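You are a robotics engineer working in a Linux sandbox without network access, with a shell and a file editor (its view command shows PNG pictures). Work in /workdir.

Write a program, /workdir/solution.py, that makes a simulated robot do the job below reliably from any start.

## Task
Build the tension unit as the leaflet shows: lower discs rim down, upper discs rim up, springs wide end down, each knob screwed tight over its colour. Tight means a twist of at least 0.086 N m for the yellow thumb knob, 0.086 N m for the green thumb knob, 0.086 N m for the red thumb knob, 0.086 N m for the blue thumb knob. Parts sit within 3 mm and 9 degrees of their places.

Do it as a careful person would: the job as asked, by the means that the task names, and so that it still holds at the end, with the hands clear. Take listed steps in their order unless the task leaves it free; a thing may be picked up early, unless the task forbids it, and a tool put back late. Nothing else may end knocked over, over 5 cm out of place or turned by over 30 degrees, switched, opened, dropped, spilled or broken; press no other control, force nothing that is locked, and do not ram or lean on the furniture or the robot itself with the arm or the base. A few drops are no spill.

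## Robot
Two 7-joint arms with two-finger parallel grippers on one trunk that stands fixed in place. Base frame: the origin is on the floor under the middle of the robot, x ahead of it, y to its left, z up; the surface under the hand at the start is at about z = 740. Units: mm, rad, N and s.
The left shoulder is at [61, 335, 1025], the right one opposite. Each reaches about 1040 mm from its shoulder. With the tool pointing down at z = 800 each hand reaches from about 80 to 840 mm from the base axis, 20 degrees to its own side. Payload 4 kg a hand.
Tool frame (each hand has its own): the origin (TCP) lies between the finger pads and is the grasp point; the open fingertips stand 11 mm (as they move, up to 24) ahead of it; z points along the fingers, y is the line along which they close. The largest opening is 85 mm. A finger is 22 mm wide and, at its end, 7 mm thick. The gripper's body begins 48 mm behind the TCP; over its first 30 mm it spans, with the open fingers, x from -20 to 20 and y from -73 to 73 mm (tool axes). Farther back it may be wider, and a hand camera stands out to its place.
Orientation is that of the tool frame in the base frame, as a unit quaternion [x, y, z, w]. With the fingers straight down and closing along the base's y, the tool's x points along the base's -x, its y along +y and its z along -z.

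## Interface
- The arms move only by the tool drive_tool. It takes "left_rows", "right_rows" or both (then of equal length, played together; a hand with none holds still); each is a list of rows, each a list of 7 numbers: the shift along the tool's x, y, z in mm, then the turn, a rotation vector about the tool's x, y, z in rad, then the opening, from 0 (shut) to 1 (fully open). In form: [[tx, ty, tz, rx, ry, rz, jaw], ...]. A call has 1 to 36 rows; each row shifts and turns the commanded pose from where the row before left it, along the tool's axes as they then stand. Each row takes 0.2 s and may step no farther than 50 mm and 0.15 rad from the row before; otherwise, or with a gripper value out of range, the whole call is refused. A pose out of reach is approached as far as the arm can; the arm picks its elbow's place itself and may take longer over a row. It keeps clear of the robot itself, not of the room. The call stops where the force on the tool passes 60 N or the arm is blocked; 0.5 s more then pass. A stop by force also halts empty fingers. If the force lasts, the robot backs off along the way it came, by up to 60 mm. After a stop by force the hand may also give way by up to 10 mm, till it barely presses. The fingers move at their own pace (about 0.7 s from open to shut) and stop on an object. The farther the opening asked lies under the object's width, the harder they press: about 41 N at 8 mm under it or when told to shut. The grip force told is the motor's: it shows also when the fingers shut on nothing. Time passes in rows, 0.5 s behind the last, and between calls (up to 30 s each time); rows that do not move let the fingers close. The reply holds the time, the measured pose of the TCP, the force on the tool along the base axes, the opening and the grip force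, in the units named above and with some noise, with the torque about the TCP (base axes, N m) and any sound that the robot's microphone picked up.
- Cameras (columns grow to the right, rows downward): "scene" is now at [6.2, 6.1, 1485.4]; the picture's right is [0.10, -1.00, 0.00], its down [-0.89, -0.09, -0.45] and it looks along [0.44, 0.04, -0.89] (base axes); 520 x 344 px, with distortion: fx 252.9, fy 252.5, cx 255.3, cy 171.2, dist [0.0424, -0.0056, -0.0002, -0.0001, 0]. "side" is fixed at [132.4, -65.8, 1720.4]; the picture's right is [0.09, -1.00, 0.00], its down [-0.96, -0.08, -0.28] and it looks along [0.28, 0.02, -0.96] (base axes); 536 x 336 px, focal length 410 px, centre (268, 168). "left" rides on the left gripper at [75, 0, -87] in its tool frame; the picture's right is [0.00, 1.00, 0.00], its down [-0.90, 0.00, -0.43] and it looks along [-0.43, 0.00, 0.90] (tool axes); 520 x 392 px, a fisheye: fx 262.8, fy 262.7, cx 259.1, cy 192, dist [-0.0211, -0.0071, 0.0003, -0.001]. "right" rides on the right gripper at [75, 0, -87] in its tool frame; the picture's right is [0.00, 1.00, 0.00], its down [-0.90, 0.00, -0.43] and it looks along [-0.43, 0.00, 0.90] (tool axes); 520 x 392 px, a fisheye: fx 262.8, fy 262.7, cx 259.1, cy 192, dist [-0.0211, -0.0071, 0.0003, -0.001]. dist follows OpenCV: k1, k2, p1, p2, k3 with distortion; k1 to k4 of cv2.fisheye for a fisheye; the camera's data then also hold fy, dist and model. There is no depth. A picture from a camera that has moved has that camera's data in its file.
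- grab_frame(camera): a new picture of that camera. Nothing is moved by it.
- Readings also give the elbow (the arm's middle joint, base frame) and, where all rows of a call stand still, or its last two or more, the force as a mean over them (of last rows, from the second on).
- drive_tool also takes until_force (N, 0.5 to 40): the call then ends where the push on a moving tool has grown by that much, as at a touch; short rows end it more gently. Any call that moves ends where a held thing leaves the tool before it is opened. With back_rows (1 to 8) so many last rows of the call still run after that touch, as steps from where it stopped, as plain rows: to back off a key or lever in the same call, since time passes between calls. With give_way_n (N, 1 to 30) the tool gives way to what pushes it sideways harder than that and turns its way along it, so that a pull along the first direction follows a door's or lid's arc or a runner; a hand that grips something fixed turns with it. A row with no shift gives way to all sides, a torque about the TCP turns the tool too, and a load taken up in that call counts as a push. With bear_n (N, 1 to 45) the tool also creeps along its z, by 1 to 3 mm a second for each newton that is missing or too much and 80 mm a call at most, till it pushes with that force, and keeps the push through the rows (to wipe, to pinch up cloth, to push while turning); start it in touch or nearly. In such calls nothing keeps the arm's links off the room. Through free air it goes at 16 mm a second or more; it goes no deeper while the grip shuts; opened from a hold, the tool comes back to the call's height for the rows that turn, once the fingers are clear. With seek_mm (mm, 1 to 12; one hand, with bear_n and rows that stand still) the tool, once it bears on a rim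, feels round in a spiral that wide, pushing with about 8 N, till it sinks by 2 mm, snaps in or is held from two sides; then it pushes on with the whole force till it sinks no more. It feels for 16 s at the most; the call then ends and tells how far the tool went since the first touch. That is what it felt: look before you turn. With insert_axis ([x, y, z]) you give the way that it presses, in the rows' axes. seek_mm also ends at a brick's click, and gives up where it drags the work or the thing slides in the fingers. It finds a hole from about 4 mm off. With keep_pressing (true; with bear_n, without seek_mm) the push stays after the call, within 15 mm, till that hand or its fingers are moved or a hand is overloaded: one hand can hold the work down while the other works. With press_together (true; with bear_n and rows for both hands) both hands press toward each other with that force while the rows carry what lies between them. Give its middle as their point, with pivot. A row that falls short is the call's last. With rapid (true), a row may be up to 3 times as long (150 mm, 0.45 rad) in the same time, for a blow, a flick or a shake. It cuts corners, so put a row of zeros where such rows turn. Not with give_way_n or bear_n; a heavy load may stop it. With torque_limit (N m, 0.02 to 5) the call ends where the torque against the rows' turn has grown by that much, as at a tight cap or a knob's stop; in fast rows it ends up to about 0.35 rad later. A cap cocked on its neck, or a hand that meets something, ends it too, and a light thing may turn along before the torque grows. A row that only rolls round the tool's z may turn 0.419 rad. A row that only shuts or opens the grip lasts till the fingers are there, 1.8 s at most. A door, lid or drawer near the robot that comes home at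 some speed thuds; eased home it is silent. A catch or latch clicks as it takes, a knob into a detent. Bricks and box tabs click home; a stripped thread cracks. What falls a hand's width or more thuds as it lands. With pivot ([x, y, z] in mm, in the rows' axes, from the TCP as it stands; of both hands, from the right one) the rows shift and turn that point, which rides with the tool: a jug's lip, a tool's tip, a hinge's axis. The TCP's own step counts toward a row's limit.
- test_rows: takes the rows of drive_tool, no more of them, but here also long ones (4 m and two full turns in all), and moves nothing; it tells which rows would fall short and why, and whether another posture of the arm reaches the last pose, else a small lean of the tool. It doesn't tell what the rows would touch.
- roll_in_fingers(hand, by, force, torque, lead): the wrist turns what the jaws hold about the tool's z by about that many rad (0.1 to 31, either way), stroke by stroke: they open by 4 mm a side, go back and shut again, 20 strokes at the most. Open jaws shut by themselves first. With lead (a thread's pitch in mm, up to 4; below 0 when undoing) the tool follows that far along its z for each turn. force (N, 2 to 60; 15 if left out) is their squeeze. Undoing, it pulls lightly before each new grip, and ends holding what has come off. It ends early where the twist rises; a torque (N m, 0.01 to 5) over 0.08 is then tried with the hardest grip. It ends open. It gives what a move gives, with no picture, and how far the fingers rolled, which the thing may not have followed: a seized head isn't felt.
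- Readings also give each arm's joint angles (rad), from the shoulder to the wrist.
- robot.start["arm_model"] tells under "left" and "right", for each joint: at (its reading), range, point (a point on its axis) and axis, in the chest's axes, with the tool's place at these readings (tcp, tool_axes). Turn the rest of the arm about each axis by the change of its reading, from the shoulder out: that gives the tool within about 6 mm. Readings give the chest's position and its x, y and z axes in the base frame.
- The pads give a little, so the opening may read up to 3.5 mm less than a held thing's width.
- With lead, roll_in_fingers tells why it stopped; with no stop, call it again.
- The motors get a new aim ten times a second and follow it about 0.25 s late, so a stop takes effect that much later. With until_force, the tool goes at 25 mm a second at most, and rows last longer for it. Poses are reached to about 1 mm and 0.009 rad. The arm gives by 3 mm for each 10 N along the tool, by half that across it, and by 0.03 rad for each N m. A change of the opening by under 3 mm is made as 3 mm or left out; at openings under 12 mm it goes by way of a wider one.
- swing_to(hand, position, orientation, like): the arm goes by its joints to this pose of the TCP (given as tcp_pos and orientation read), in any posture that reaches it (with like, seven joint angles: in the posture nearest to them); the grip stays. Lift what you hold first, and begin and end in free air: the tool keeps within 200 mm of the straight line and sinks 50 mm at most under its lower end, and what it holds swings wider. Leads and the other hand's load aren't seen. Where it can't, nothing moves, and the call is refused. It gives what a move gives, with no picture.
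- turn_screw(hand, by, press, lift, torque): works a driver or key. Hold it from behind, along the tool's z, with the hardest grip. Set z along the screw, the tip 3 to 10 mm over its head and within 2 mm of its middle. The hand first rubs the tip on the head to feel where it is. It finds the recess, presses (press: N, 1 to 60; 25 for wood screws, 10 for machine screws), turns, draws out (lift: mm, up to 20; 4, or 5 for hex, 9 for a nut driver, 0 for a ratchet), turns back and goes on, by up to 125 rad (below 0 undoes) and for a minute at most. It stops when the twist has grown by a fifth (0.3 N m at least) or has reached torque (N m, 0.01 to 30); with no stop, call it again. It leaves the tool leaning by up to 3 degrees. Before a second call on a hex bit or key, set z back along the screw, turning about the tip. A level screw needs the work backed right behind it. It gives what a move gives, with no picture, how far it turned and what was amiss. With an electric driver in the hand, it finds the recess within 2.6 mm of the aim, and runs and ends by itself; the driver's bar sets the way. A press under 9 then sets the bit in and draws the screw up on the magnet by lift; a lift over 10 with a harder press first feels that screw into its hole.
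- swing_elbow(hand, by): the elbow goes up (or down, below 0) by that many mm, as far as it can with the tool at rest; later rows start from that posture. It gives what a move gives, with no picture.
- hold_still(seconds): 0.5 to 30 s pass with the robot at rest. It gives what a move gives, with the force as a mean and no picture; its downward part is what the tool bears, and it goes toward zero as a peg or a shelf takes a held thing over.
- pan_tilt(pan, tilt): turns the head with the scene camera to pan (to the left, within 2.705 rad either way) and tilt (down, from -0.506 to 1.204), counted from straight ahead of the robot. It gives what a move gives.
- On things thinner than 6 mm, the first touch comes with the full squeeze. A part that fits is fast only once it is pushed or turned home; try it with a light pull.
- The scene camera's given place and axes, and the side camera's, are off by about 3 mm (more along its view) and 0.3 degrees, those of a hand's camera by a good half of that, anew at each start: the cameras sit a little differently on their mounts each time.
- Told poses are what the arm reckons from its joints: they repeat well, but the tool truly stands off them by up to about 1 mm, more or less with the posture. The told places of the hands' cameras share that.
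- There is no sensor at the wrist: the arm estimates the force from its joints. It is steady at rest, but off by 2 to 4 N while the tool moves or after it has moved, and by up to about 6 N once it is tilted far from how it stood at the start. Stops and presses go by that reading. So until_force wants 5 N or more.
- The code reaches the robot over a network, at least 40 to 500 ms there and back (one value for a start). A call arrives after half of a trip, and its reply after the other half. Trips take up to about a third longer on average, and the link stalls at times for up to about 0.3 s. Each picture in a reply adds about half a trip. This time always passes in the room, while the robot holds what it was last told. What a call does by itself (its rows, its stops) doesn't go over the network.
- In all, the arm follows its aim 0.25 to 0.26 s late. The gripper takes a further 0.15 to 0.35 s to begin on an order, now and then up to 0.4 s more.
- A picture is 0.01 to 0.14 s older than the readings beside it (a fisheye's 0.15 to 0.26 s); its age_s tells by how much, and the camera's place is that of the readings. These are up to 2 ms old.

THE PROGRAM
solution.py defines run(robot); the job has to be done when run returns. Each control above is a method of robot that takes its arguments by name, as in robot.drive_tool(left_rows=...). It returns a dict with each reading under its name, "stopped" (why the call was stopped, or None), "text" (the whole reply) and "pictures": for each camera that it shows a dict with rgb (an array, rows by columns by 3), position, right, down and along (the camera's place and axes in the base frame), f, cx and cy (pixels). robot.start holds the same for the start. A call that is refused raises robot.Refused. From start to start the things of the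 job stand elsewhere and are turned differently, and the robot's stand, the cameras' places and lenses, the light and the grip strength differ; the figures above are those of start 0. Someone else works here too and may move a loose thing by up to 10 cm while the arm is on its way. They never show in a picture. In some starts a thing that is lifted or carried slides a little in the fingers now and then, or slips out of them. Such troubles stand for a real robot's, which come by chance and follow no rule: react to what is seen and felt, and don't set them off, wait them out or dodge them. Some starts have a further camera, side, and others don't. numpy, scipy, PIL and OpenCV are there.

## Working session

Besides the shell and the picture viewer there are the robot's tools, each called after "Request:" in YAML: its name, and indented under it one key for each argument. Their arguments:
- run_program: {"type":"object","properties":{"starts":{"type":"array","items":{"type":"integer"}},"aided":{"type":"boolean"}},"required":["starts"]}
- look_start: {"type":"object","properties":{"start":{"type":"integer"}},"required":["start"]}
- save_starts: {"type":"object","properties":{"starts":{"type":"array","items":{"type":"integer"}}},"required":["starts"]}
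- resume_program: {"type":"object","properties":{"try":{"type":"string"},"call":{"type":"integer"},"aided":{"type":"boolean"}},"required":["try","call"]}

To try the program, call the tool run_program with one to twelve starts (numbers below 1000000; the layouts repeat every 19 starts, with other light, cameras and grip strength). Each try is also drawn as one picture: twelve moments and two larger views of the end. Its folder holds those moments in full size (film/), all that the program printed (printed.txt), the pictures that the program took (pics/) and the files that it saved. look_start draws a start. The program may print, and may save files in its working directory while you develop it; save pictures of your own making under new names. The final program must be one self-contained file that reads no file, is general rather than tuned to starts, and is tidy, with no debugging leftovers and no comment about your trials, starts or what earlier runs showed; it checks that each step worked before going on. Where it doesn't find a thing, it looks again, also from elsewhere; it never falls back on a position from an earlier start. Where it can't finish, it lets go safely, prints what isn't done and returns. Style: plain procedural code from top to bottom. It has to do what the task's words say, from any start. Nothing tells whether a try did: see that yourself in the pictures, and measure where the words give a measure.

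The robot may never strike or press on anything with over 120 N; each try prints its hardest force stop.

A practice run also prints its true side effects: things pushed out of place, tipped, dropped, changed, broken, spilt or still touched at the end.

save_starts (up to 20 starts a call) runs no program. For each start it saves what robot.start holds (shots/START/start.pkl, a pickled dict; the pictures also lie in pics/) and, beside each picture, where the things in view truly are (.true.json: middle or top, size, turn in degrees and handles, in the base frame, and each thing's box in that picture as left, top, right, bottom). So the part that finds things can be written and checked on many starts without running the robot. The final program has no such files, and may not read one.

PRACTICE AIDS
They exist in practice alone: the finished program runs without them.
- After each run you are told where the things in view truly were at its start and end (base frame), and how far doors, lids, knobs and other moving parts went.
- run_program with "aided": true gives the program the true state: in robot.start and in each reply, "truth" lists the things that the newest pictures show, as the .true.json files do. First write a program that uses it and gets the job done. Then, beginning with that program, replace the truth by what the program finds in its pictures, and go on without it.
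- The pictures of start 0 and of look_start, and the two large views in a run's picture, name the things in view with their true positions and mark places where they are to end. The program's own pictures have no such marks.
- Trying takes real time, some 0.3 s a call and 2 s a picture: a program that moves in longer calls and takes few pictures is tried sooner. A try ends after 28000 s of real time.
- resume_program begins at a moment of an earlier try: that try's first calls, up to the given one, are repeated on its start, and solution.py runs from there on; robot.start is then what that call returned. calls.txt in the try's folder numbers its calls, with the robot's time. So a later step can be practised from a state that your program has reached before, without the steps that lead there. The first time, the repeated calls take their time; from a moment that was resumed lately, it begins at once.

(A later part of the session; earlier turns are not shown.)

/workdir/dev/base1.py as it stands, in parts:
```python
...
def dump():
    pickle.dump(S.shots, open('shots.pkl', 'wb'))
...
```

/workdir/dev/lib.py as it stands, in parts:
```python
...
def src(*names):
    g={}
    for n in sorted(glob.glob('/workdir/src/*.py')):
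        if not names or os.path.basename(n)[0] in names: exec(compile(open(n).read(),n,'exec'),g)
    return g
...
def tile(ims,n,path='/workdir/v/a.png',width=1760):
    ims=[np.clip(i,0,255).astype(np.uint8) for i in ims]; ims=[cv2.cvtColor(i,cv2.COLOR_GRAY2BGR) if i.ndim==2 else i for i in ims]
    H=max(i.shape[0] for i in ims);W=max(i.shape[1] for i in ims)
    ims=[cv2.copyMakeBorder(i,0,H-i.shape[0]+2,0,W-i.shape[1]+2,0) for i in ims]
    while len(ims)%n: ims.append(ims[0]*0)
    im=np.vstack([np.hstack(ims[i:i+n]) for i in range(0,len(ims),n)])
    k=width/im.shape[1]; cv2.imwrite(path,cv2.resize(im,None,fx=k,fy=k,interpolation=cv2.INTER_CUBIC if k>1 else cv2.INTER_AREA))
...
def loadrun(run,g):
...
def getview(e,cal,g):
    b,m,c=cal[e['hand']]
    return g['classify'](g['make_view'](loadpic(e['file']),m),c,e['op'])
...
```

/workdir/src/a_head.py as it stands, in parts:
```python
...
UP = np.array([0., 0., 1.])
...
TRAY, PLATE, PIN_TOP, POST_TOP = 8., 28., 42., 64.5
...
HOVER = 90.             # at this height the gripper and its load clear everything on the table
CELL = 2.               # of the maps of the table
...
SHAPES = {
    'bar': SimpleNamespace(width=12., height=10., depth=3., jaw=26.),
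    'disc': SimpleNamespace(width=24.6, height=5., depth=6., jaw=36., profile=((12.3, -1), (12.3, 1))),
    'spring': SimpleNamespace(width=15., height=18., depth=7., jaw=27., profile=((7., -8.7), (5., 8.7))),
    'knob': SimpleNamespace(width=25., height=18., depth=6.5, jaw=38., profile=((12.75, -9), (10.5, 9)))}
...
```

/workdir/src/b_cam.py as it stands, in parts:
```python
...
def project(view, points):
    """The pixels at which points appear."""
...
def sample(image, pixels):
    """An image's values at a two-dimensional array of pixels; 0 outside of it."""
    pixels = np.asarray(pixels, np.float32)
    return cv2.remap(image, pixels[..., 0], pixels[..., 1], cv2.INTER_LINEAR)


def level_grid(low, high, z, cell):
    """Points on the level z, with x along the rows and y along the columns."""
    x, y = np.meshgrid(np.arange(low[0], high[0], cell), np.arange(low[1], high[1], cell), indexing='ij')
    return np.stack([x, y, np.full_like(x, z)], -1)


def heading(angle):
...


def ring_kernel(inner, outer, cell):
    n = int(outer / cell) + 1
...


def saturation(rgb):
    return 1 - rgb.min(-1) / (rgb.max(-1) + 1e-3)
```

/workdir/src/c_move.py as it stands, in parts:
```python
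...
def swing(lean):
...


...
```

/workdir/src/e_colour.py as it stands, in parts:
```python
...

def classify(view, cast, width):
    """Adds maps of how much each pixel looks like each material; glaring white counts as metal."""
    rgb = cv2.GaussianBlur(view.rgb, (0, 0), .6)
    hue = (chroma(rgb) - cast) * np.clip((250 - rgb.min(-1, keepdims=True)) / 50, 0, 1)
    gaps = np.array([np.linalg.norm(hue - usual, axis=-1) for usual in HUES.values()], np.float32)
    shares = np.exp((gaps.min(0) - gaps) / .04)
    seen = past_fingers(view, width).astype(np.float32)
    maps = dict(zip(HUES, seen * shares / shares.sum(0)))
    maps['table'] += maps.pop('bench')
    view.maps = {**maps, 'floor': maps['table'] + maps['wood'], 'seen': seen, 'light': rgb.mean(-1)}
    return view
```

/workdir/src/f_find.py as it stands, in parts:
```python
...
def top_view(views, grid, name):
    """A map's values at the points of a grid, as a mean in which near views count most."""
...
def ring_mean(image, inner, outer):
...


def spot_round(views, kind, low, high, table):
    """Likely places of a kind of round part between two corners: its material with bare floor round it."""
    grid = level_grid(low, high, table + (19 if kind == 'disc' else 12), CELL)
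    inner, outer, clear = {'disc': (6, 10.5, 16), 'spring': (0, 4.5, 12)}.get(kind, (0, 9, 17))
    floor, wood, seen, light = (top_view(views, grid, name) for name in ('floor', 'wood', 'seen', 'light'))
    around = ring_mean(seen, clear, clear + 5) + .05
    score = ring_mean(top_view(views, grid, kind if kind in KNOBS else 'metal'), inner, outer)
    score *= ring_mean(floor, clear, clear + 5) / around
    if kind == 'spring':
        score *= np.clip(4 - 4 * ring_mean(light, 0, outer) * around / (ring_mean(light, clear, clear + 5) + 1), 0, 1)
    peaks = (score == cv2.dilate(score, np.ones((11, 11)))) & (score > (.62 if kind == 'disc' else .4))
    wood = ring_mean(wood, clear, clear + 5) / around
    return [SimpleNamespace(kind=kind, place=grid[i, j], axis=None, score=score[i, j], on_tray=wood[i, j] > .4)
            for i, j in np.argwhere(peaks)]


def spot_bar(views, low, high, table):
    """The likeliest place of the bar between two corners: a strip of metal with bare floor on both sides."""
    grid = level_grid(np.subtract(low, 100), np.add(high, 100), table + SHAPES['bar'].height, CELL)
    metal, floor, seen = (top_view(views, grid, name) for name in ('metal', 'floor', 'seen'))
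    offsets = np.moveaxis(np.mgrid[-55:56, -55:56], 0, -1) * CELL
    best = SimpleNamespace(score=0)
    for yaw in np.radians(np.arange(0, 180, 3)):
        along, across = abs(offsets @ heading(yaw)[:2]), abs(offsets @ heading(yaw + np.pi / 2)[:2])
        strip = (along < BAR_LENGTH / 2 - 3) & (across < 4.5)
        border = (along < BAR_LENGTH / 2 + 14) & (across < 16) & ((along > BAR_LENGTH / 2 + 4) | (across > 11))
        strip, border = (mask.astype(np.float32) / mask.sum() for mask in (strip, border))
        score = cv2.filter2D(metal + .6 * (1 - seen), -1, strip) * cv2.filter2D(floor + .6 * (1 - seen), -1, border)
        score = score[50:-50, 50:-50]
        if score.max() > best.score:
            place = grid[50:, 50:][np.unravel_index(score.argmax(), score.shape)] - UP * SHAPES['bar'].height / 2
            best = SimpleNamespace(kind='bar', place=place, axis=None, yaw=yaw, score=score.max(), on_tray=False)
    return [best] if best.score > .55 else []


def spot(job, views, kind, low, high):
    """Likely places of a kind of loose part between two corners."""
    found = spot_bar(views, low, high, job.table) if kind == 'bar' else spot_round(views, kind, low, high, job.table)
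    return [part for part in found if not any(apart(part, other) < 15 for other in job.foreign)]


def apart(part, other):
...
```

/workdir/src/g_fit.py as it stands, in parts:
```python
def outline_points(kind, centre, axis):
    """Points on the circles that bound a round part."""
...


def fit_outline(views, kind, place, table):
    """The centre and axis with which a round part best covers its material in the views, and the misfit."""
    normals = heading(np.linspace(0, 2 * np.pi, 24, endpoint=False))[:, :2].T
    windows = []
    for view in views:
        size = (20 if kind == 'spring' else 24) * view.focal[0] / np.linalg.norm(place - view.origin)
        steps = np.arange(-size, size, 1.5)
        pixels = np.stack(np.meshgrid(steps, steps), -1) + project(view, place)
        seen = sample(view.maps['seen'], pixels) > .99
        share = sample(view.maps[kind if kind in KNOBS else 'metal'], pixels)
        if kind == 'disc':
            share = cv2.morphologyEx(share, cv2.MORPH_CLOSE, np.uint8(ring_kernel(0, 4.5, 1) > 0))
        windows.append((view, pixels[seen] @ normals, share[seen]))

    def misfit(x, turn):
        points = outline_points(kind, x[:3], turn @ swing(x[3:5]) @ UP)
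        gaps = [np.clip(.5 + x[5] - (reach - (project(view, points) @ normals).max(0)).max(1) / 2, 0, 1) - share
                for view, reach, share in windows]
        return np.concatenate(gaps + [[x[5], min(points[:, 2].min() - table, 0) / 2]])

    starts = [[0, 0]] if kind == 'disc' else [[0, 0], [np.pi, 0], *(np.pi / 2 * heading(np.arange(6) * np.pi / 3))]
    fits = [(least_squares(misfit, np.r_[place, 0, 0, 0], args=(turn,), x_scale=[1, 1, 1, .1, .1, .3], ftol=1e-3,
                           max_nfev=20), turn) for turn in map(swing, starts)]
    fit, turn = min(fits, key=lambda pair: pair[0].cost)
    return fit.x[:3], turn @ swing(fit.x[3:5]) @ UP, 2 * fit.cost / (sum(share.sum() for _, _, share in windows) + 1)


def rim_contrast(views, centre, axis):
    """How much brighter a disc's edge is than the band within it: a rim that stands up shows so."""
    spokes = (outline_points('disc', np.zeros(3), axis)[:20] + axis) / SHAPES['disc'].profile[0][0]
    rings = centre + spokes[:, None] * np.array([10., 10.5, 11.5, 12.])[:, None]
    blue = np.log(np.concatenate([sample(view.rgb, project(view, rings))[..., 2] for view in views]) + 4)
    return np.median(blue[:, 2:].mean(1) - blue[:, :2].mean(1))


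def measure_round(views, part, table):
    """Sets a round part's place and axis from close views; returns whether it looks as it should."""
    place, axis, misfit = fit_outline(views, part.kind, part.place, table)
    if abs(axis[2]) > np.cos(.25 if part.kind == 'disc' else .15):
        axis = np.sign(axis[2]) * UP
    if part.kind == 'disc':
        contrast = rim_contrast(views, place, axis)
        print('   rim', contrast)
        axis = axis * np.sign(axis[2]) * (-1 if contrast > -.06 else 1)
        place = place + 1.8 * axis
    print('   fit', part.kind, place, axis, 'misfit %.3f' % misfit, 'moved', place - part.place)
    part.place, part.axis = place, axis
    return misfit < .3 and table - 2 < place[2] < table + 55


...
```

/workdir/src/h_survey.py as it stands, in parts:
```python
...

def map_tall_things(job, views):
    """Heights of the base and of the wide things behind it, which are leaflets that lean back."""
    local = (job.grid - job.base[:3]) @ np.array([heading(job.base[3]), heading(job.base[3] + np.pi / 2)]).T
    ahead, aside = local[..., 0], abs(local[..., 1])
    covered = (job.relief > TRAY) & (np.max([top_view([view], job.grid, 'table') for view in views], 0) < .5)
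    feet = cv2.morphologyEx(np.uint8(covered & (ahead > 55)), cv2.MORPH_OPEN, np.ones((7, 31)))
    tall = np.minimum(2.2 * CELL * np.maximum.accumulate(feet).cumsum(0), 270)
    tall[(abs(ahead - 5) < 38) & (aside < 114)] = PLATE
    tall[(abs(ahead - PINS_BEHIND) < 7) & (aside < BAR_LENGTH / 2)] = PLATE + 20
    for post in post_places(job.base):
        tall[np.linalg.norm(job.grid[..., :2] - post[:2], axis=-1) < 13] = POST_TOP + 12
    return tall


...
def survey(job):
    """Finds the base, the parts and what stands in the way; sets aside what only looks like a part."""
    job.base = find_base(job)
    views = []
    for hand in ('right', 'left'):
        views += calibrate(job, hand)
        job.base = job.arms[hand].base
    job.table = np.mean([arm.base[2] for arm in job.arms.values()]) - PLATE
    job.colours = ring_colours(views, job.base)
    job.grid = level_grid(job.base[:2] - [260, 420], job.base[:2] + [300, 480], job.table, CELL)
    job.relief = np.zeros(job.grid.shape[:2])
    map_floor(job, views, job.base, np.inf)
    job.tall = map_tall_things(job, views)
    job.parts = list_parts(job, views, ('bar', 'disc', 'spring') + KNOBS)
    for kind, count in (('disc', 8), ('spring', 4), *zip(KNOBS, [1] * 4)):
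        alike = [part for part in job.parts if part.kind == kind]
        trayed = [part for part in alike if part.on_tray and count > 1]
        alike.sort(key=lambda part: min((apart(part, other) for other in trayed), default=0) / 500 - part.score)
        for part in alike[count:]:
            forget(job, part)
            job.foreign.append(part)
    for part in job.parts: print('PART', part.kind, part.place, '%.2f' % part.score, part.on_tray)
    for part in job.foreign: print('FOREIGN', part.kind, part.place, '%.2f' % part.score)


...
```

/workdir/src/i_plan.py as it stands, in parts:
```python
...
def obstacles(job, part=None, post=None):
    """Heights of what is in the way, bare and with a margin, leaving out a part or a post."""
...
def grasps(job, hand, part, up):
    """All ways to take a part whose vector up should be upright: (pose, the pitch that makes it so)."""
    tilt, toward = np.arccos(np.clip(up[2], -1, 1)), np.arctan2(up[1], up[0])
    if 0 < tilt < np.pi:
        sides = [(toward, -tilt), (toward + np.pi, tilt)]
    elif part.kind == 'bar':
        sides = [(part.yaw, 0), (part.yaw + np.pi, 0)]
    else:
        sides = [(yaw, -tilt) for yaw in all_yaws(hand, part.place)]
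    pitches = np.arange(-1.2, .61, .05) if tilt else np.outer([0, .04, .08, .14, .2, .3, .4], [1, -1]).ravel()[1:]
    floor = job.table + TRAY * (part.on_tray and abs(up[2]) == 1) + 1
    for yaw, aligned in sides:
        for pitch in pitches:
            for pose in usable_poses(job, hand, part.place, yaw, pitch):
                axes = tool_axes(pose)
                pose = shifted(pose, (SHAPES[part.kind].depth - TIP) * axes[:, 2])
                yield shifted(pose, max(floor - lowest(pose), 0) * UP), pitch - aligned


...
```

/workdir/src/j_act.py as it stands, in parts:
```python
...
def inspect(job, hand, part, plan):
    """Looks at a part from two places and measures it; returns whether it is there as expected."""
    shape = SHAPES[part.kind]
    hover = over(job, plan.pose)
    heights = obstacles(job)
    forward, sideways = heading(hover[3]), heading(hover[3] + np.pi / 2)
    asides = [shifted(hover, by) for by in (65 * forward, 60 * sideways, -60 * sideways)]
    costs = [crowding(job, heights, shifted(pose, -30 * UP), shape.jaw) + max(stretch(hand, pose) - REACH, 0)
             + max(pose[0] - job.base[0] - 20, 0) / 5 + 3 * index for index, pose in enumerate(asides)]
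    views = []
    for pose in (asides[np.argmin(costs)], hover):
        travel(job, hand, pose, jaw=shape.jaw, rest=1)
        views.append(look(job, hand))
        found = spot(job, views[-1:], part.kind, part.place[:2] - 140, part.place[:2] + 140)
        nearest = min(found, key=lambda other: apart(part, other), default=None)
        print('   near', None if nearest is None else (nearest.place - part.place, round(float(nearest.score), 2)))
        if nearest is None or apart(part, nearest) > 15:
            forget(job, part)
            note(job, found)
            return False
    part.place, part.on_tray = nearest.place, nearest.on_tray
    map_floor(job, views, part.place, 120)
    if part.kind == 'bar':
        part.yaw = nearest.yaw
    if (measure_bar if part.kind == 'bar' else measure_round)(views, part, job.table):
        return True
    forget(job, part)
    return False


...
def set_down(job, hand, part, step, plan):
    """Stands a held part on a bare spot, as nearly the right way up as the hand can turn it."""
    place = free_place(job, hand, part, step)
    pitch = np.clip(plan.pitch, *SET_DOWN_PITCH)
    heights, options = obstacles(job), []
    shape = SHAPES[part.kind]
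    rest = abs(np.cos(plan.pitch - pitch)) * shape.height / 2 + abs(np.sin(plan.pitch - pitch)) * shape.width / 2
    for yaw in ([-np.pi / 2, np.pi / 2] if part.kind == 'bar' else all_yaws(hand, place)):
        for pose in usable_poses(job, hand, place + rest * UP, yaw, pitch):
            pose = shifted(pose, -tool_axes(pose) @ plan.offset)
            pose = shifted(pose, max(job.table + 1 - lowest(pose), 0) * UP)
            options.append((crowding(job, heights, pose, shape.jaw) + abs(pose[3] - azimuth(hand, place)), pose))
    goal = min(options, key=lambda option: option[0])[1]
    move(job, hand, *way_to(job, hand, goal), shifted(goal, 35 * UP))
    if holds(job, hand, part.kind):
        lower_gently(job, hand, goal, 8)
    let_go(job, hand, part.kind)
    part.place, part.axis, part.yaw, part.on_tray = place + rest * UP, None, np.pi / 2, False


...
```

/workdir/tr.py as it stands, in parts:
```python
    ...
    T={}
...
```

```bash
cd /workdir && python - <<'EOF'
import re
def sub(f,a,b,n=1):
    s=open(f).read(); assert s.count(a)>=1,(f,a); open(f,'w').write(s.replace(a,b) if n==0 else s.replace(a,b,n))
sub('src/b_cam.py','''def saturation(rgb):''','''def morph(image, operation, radius):
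    """A morphological operation with a round kernel whose radius is in pixels."""
    return cv2.morphologyEx(image, operation, np.uint8(ring_kernel(0, radius, 1) > 0))


def saturation(rgb):''')
sub('src/e_colour.py','''def classify(view, cast, width):''','''def dark_coils(light):
    """A map of small patches that are darker than their surroundings and, unlike shadows, sharply drawn."""
    logs = np.log(light + 4)
    dark = np.clip((morph(logs, cv2.MORPH_CLOSE, 14) - logs - .18) / .2, 0, 1)
    sharp = np.clip((morph(logs, cv2.MORPH_GRADIENT, 1) - .12) / .1, 0, 1)
    return morph(morph(np.minimum(dark, sharp), cv2.MORPH_CLOSE, 6), cv2.MORPH_OPEN, 3)


def classify(view, cast, width):''')
sub('src/e_colour.py','''    view.maps = {**maps, 'floor': maps['table'] + maps['wood'], 'seen': seen, 'light': rgb.mean(-1)}
''','''    view.maps = {**maps, 'floor': maps['table'] + maps['wood'], 'seen': seen, 'light': rgb.mean(-1),
                 'spring': seen * dark_coils(rgb.mean(-1)), 'disc': morph(maps['metal'], cv2.MORPH_CLOSE, 7)}
''')
s=open('src/f_find.py').read()
a=s.index('def spot_round'); b=s.index('def spot_bar')
s=s[:a]+'''def spot_round(views, kind, low, high, table):
    """Likely places of a kind of round part between two corners: its material with bare floor round it."""
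    grid = level_grid(low, high, table + (19 if kind == 'disc' else 12), CELL)
    inner, outer, clear = {'disc': (6, 10.5, 16), 'spring': (0, 4.5, 10.5)}.get(kind, (0, 9, 17))
    floor, wood, metal, seen = (top_view(views, grid, name) for name in ('floor', 'wood', 'metal', 'seen'))
    material = metal if kind == 'disc' else top_view(views, grid, kind)
    around = ring_mean(seen, clear, clear + 5) + .05
    score = ring_mean(material, inner, outer) * ring_mean(floor, clear, clear + 5) / np.maximum(around, .6)
    if kind == 'spring':
        score *= np.minimum(ring_mean(metal + floor - wood, 0, 6.5) / .6, 1)
    peaks = (score == cv2.dilate(score, np.ones((11, 11)))) & (score > (.62 if kind == 'disc' else .45))
    wood = ring_mean(wood, clear, clear + 5) / around
    return [SimpleNamespace(kind=kind, place=grid[i, j], axis=None, score=score[i, j], on_tray=wood[i, j])
            for i, j in np.argwhere(peaks)]


'''+s[b:]
open('src/f_find.py','w').write(s)
EOF
cat > dev/t28.py <<'EOF'
from lib import *
sys.path.insert(0,'/workdir'); os.chdir('/workdir')
from tr import truth
g=src()
D=pickle.load(open('/workdir/dev/d014.pkl','rb'))
print(type(D),list(D)[:5]); x=D[4]; print(type(x),len(x)); print(x[0][0][0],x[0][10][0]); print(vars(x[0][0][1]).keys())
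EOF
cd dev && python t28.py; cat t22.py | head -50
```

```text
<class 'dict'> [4, 7, 8, 11]
<class 'tuple'> 2
{'tag': 'cal', 'hand': 'left', 'jaw': 85, 'thing': None} {'n': 23, 'hand': 'left', 'tag': 'close', 'thing': {'name': 'eyelet bar', 'centre': [410.0, 131.0, 750.0], 'size': [190.0, 12.0, 20.0], 'yaw': -70.0, 'tilt': 0, 'foot_top_z': [740.0, 760.0]}, 'truth': [{'name': 'eyelet bar', 'centre': [410.0, 131.0, 750.0], 'size': [190.0, 12.0, 20.0], 'yaw': -70.0, 'tilt': 0, 'foot_top_z': [740.0, 760.0]}, {'name': 'tension disc', 'centre': [397.0, 290.0, 758.0], 'size': [25.0, 24.0, 5.0], 'yaw': 96.0, 'tilt': 180, 'foot_top_z': [756.0, 761.0]}, {'name': 'tension disc', 'centre': [392.0, 339.0, 761.0], 'size': [25.0, 24.0, 5.0], 'yaw': 96.0, 'tilt': 0, 'foot_top_z': [759.0, 764.0]}, {'name': 'tension spring', 'centre': [346.0, -92.0, 746.0], 'size': [15.0, 15.0, 18.0], 'yaw': 99.0, 'tilt': 95, 'foot_top_z': [736.0, 757.0]}, {'name': 'tension disc', 'centre': [449.0, 295.0, 758.0], 'size': [25.0, 24.0, 5.0], 'yaw': 96.0, 'tilt': 180, 'foot_top_z': [756.0, 761.0]}, {'name': 'tension disc', 'centre': [443.0, 345.0, 761.0], 'size': [25.0, 24.0, 5.0], 'yaw': 96.0, 'tilt': 0, 'foot_top_z': [759.0, 764.0]}, {'name': 'tension spring', 'centre': [431.0, -102.0, 757.0], 'size': [15.0, 15.0, 18.0], 'yaw': -95.0, 'tilt': 0, 'foot_top_z': [748.0, 766.0]}, {'name': 'tension disc', 'centre': [500.0, 301.0, 758.0], 'size': [25.0, 24.0, 5.0], 'yaw': 96.0, 'tilt': 180, 'foot_top_z': [756.0, 761.0]}, {'name': 'tension disc', 'centre': [495.0, 350.0, 761.0], 'size': [25.0, 24.0, 5.0], 'yaw': 96.0, 'tilt': 0, 'foot_top_z': [759.0, 764.0]}, {'name': 'tension spring', 'centre': [483.0, -106.0, 757.0], 'size': [15.0, 15.0, 18.0], 'yaw': -95.0, 'tilt': 0, 'foot_top_z': [748.0, 766.0]}, {'name': 'tension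 disc', 'centre': [552.0, 306.0, 758.0], 'size': [25.0, 24.0, 5.0], 'yaw': 96.0, 'tilt': 180, 'foot_top_z': [756.0, 761.0]}, {'name': 'tension disc', 'centre': [547.0, 356.0, 761.0], 'size': [25.0, 24.0, 5.0], 'yaw': 96.0, 'tilt': 0, 'foot_top_z': [759.0, 764.0]}, {'name': 'tension spring', 'centre': [534.0, -110.0, 757.0], 'size': [15.0, 15.0, 18.0], 'yaw': -95.0, 'tilt': 0, 'foot_top_z': [748.0, 766.0]}, {'name': 'yellow thumb knob', 'centre': [479.0, -156.0, 757.0], 'size': [26.0, 24.0, 18.0], 'yaw': -95.0, 'tilt': 0, 'foot_top_z': [748.0, 766.0]}, {'name': 'green thumb knob', 'centre': [367.0, -33.0, 749.0], 'size': [26.0, 24.0, 18.0], 'yaw': -175.0, 'tilt': 0, 'foot_top_z': [740.0, 758.0]}, {'name': 'red thumb knob', 'centre': [599.0, -156.0, 749.0], 'size': [26.0, 24.0, 18.0], 'yaw': 44.0, 'tilt': 0, 'foot_top_z': [740.0, 758.0]}], 'pose': [410.0, 131.0, 840.0, 0.7830103827186277, 0.0], 'jaw': 39.7}
dict_keys(['rgb', 'origin', 'axes', 'focal', 'centre', 'dist', 'fisheye'])
from lib import *
from types import SimpleNamespace as NS
g=src(); globals().update({k:v for k,v in g.items() if not k.startswith('__')})
D=pickle.load(open('/workdir/dev/d014.pkl','rb'))
ims=[]
for s in D:
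    L,b=D[s]
    cast={h:colour_cast([v for e,v in L if e['hand']==h and e['tag']=='survey'],b[h]) for h in b}
    for e,v in L: classify(v,cast[e['hand']],e['jaw'])
    job=NS(table=740,hand='left',arms={h:NS(base=b[h]) for h in b},parts=[],foreign=[],robot=None)
    g['find_base']=lambda job:b['left']
    g['calibrate']=lambda job,h:[v for i,(e,v) in enumerate([x for x in L if x[0]['hand']==h]) if e['tag']=='survey' or i in(0,2,4)]
    t=time.time(); survey(job); print(s,time.time()-t,job.colours,job.table)
    H=obstacles(job)[0]; ims.append(cv2.applyColorMap(np.uint8(np.sqrt(H/270)*255),cv2.COLORMAP_TURBO)[::-1,::-1])
    C=[(e,v) for e,v in L if e['tag']=='close' and 'bar' in e['thing']['name']]
    bar=[p for p in job.parts if p.kind=='bar'][0]; t=time.time()
    for e,v in C: print([(p.place,p.score,np.degrees(p.yaw)) for p in spot(job,[v],'bar',bar.place[:2]-140,bar.place[:2]+140)],time.time()-t)
    print(measure_bar([v for e,v in C],bar,740),bar.place,np.degrees(bar.yaw),C[0][0]['thing']['centre'],C[0][0]['thing']['yaw'])
    for st in make_steps(job.colours):
        t=time.time(); part=next_part(job,st); h,plan=choose_hand(job,part,st); job.hand=h
        goal=delivery(job,h,obstacles(job,post=seat_of(job,h,st)),st,plan.offset,plan.pitch)
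        print(st.name,h,'%.1f'%plan.cost,plan.pose,goal,'%.2fs'%(time.time()-t)); forget(job,part)
tile(ims,2)
```

```bash
cd /workdir && cat > dev/ed.py <<'EOF'
def sub(f,a,b,n=1):
    f='/workdir/src/'+f if '/' not in f else f
    s=open(f).read(); assert s.count(a)>=1,(f,a); open(f,'w').write(s.replace(a,b) if n==0 else s.replace(a,b,n))
def repl(f,start,end,new):
    "replace from the line starting with start up to (not including) end"
    f='/workdir/src/'+f
    s=open(f).read(); a=s.index(start); b=s.index(end,a+1) if end else len(s); open(f,'w').write(s[:a]+new+s[b:])
EOF
cd dev && python - <<'EOF'
from ed import *
sub('f_find.py','on_tray=wood[i, j]','wood=wood[i, j]')
sub('f_find.py','on_tray=False','wood=0')
sub('f_find.py','''    return [part for part in found if not any(apart(part, other) < 15 for other in job.foreign)]
''','''    return [part for part in found if cv2.pointPolygonTest(job.edge, tuple(part.place[:2]), True) > 3
            and not any(apart(part, other) < 15 for other in job.foreign)]
''')
sub('h_survey.py','if part.on_tray and count > 1','if part.wood > .4 and count > 1')
sub('h_survey.py',"part.score, part.on_tray)","part.score, '%.2f' % part.wood)")
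sub('h_survey.py','''def map_tall_things(job, views):
    """Heights of the base and of the wide things behind it, which are leaflets that lean back."""
''','''def table_edge(job):
    """The outline of the table top, as a polygon."""
    bare = morph(morph(np.uint8(job.relief == 0), cv2.MORPH_OPEN, 2), cv2.MORPH_CLOSE, 6)
    _, labels, stats, _ = cv2.connectedComponentsWithStats(bare)
    return cv2.convexHull(np.float32(job.grid[labels == 1 + stats[1:, cv2.CC_STAT_AREA].argmax()][:, :2]))


def map_tall_things(job, views):
    """Heights of the base, of bulky things beside it and of the leaflets that lean back behind it."""
''')
sub('h_survey.py','''    tall[(abs(ahead - 5) < 38)''','''    bulky = morph(np.uint8(covered), cv2.MORPH_OPEN, 8) & (aside > 250) & (job.grid[..., 0] > job.edge[..., 0].min() + 25)
    tall = np.maximum(tall, HOVER * bulky)
    tall[(abs(ahead - 5) < 38)''')
sub('h_survey.py','''    job.tall = map''','''    job.edge = table_edge(job)
    job.tall = map''')
sub('i_plan.py','(part.on_tray and abs(up[2]) == 1)','(part.wood > .4 and abs(up[2]) == 1)')
sub('j_act.py','part.place, part.on_tray = nearest.place, nearest.on_tray','part.place, part.wood = nearest.place, nearest.wood')
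sub('j_act.py','part.yaw, part.on_tray = place + rest * UP, None, np.pi / 2, False','part.yaw, part.wood = place + rest * UP, None, np.pi / 2, 0')
repl('g_fit.py','def fit_outline','def rim_contrast','''def fit_outline(views, part, table):
    """The centre and axis with which a round part best covers its material in the views, and the misfit."""
    normals = heading(np.linspace(0, 2 * np.pi, 24, endpoint=False))[:, :2].T
    supports = table + np.array([0] * (part.wood < .6) + [TRAY] * (part.wood > .15))
    windows = []
    for view in views:
        size = (18 if part.kind == 'spring' else 24) * view.focal[0] / np.linalg.norm(part.place - view.origin)
        steps = np.arange(-size, size, 1.5)
        pixels = np.stack(np.meshgrid(steps, steps), -1) + project(view, part.place)
        seen = sample(view.maps['seen'], pixels) > .99
        windows.append((view, pixels[seen] @ normals, sample(view.maps[part.kind], pixels)[seen]))

    def misfit(x, turn):
        points = outline_points(part.kind, x[:3], turn @ swing(x[3:5]) @ UP)
        gaps = [np.clip(.5 + x[5] - (reach - (project(view, points) @ normals).max(0)).max(1) / 2, 0, 1) - share
                for view, reach, share in windows]
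        afloat = min(points[:, 2].min() - supports, key=abs)
        on_peg = part.kind == 'disc' and part.wood > .15 and afloat > 0
        return np.concatenate(gaps + [[x[5], 0 if on_peg else afloat]])

    starts = [[0, 0]] if part.kind == 'disc' else [[0, 0], [np.pi, 0], *(np.pi / 2 * heading(np.arange(6) * np.pi / 3))]
    fits = []
    for turn in map(swing, starts):
        for support in supports:
            start = np.r_[part.place[:2], support + SHAPES[part.kind].height / 2, 0, 0, 0]
            fit = least_squares(misfit, start, args=(turn,), x_scale=[1, 1, 1, .1, .1, .3], ftol=1e-3, max_nfev=20)
            fits.append((fit.cost, fit.x[:3], turn @ swing(fit.x[3:5]) @ UP))
    print('   costs', [(round(c, 1), round(a[2], 2), round(p[2])) for c, p, a in sorted(fits, key=lambda f: f[0])[:6]])
    cost, centre, axis = min(fits, key=lambda fit: fit[0] * (1 if fit[2][2] > .9 else 1.2))
    return centre, axis, 2 * cost / (sum(share.sum() for _, _, share in windows) + 1)


''')
sub('g_fit.py','fit_outline(views, part.kind, part.place, table)','fit_outline(views, part, table)')
EOF
sed -i 's/\[0\] \* (part.wood < .6) + \[TRAY\] \* (part.wood > .15)/[0] * int(part.wood < .6) + [TRAY] * int(part.wood > .15)/' ../src/g_fit.py
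cat > t28.py <<'EOF'
from lib import *
from types import SimpleNamespace as NS
sys.path.insert(0,'/workdir'); os.chdir('/workdir')
from tr import truth
g=src(); globals().update({k:v for k,v in g.items() if not k.startswith('__')})
ims=[]
def dosurvey(views,b):
    job=NS(table=740,hand='left',arms={h:NS(base=b[h]) for h in b},parts=[],foreign=[],robot=None)
    g['find_base']=lambda job:b['left']
    g['calibrate']=lambda job,h:views[h]
    survey(job)
    H=obstacles(job)[0]; im=cv2.applyColorMap(np.uint8(np.sqrt(H/270)*255),cv2.COLORMAP_TURBO)
    cv2.polylines(im,[((job.edge[:,0]-job.grid[0,0,:2])/2)[:,::-1].astype(np.int32)],True,(255,255,255))
    ims.append(im[::-1,::-1]); return job
if __name__=='__main__':
  for run in sys.argv[1:]:
    E,cal=loadrun(run,g); print('=====',run)
    job=dosurvey({h:[getview(e,cal,g) for e in E if e['step']=='survey' and e['hand']==h] for h in cal},{h:cal[h][0] for h in cal})
    pickle.dump(job,open(f'/workdir/dev/job_{run}.pkl','wb'))
  tile(ims,2)
EOF
python t28.py 015_start0 015_start4 015_start7
```

```text
===== 015_start0
PART bar [335.68 171.38 745.  ] 0.89 0.00
PART disc [405.68 205.38 759.  ] 0.84 0.86
PART disc [415.68 259.38 759.  ] 0.74 0.57
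PART disc [455.68 195.38 759.  ] 0.84 0.93
PART disc [469.68 247.38 759.  ] 0.75 0.70
PART disc [507.68 185.38 759.  ] 0.85 0.94
PART disc [519.68 237.38 759.  ] 0.82 0.70
PART disc [557.68 175.38 759.  ] 0.84 0.79
PART disc [571.68 227.38 759.  ] 0.77 0.46
PART spring [ 393.68 -196.62  752.  ] 0.89 0.89
PART spring [ 443.68 -194.62  752.  ] 0.87 0.87
PART spring [ 495.68 -192.62  752.  ] 0.86 0.86
PART spring [ 547.68 -188.62  752.  ] 0.88 0.87
PART yellow [ 499.68 -240.62  752.  ] 0.87 0.87
PART green [439.68 -80.62 752.  ] 0.76 0.00
PART red [591.68 -20.62 752.  ] 0.78 0.03
PART blue [ 445.68 -242.62  752.  ] 0.80 0.79
FOREIGN disc [475.68 341.38 759.  ] 0.88
FOREIGN disc [475.68 399.38 759.  ] 0.85
FOREIGN spring [553.68 337.38 752.  ] 0.92
FOREIGN spring [463.68 247.38 752.  ] 0.62
FOREIGN spring [557.68 393.38 752.  ] 0.94
FOREIGN spring [577.68 227.38 752.  ] 0.60
FOREIGN spring [551.68 147.38 752.  ] 0.60
FOREIGN spring [517.68 233.38 752.  ] 0.60
FOREIGN spring [ 465.68 -162.62  752.  ] 0.60
FOREIGN spring [505.68 155.38 752.  ] 0.60
FOREIGN spring [413.68 253.38 752.  ] 0.59
FOREIGN spring [553.68 175.38 752.  ] 0.59
FOREIGN spring [465.68 163.38 752.  ] 0.58
FOREIGN spring [507.68 185.38 752.  ] 0.58
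FOREIGN spring [453.68 191.38 752.  ] 0.57
FOREIGN spring [ 497.68 -160.62  752.  ] 0.56
FOREIGN spring [407.68 211.38 752.  ] 0.52
FOREIGN spring [569.68 415.38 752.  ] 0.87
FOREIGN spring [519.68 459.38 752.  ] 0.92
FOREIGN spring [469.68 335.38 752.  ] 0.63
FOREIGN spring [471.68 393.38 752.  ] 0.70
FOREIGN spring [379.68 343.38 752.  ] 0.59
FOREIGN spring [ 769.68 -306.62  752.  ] 0.82
FOREIGN spring [ 363.68 -304.62  752.  ] 0.49
FOREIGN spring [659.68 413.38 752.  ] 0.66
FOREIGN spring [623.68 411.38 752.  ] 0.46
FOREIGN spring [619.68 429.38 752.  ] 0.46
FOREIGN blue [ 333.68 -342.62  752.  ] 0.50
FOREIGN blue [ 365.68 -340.62  752.  ] 0.45
===== 015_start4
PART bar [409.64 132.88 745.  ] 0.92 0.00
PART disc [389.64 342.88 759.  ] 0.78 0.65
PART disc [395.64 288.88 759.  ] 0.82 0.89
PART disc [443.64 346.88 759.  ] 0.84 0.80
PART disc [447.64 294.88 759.  ] 0.82 0.93
PART disc [495.64 352.88 759.  ] 0.83 0.76
PART disc [497.64 298.88 759.  ] 0.83 0.94
PART disc [547.64 358.88 759.  ] 0.80 0.49
PART disc [549.64 304.88 759.  ] 0.82 0.74
PART spring [349.64 -91.12 752.  ] 0.89 0.26
PART spring [ 429.64 -103.12  752.  ] 0.88 0.88
PART spring [ 481.64 -107.12  752.  ] 0.88 0.88
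PART spring [ 533.64 -111.12  752.  ] 0.88 0.87
PART yellow [ 477.64 -153.12  752.  ] 0.83 0.82
PART green [367.64 -31.12 752.  ] 0.82 0.00
PART red [ 599.64 -157.12  752.  ] 0.72 0.03
PART blue [ 425.64 -151.12  752.  ] 0.81 0.77
FOREIGN disc [473.64 442.88 759.  ] 0.88
FOREIGN disc [473.64 500.88 759.  ] 0.85
FOREIGN spring [501.64 270.88 752.  ] 0.65
FOREIGN spring [545.64 274.88 752.  ] 0.64
FOREIGN spring [453.64 264.88 752.  ] 0.61
FOREIGN spring [551.64 438.88 752.  ] 0.92
FOREIGN spring [477.64 -75.12 752.  ] 0.58
FOREIGN spring [389.64 336.88 752.  ] 0.52
FOREIGN spring [431.64 -73.12 752.  ] 0.51
FOREIGN spring [553.64 496.88 752.  ] 0.94
FOREIGN spring [469.64 436.88 752.  ] 0.60
FOREIGN spring [379.64 442.88 752.  ] 0.55
FOREIGN spring [471.64 494.88 752.  ] 0.64
FOREIGN spring [771.64 -83.12 752.  ] 0.72
FOREIGN spring [647.64 510.88 752.  ] 0.74
FOREIGN spring [643.64 534.88 752.  ] 0.78
FOREIGN spring [703.64 552.88 752.  ] 0.73
FOREIGN spring [ 739.64 -191.12  752.  ] 0.49
FOREIGN spring [645.64 560.88 752.  ] 0.61
FOREIGN blue [ 363.64 -239.12  752.  ] 0.46
===== 015_start7
PART bar [381.8  235.74 744.98] 0.92 0.00
PART disc [449.8  263.74 758.98] 0.85 0.86
PART disc [461.8  315.74 758.98] 0.78 0.62
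PART disc [499.8  251.74 758.98] 0.86 0.94
PART disc [513.8  301.74 758.98] 0.81 0.75
PART disc [549.8  239.74 758.98] 0.85 0.95
PART disc [563.8  291.74 758.98] 0.81 0.68
PART disc [599.8  227.74 758.98] 0.83 0.81
PART disc [615.8  279.74 758.98] 0.78 0.42
PART spring [ 465.8  -132.26  751.98] 0.87 0.88
PART spring [ 517.8  -136.26  751.98] 0.86 0.86
PART spring [ 569.8  -138.26  751.98] 0.87 0.87
PART spring [ 621.8  -140.26  751.98] 0.87 0.87
PART yellow [ 565.8  -184.26  751.98] 0.83 0.83
PART green [457.8  -54.26 751.98] 0.90 0.00
PART red [ 617.8  -222.26  751.98] 0.77 0.27
PART blue [ 513.8  -182.26  751.98] 0.81 0.79
FOREIGN disc [523.8  391.74 758.98] 0.90
FOREIGN disc [523.8  449.74 758.98] 0.90
FOREIGN spring [ 643.8  -134.26  751.98] 0.70
FOREIGN spring [501.8  219.74 751.98] 0.64
FOREIGN spring [587.8  199.74 751.98] 0.63
FOREIGN spring [543.8  209.74 751.98] 0.62
FOREIGN spring [603.8  385.74 751.98] 0.90
FOREIGN spring [603.8  445.74 751.98] 0.94
FOREIGN spring [599.8  221.74 751.98] 0.49
FOREIGN spring [549.8  233.74 751.98] 0.48
FOREIGN spring [617.8  465.74 751.98] 0.81
FOREIGN spring [ 819.8  -256.26  751.98] 0.77
FOREIGN spring [519.8  385.74 751.98] 0.56
FOREIGN spring [521.8  443.74 751.98] 0.60
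FOREIGN spring [697.8  489.74 751.98] 0.65
FOREIGN spring [ 619.8  -360.26  751.98] 0.50
FOREIGN spring [741.8  499.74 751.98] 0.53
FOREIGN spring [743.8  513.74 751.98] 0.53
FOREIGN blue [ 383.8  -292.26  751.98] 0.49
FOREIGN blue [ 415.8  -290.26  751.98] 0.46
```

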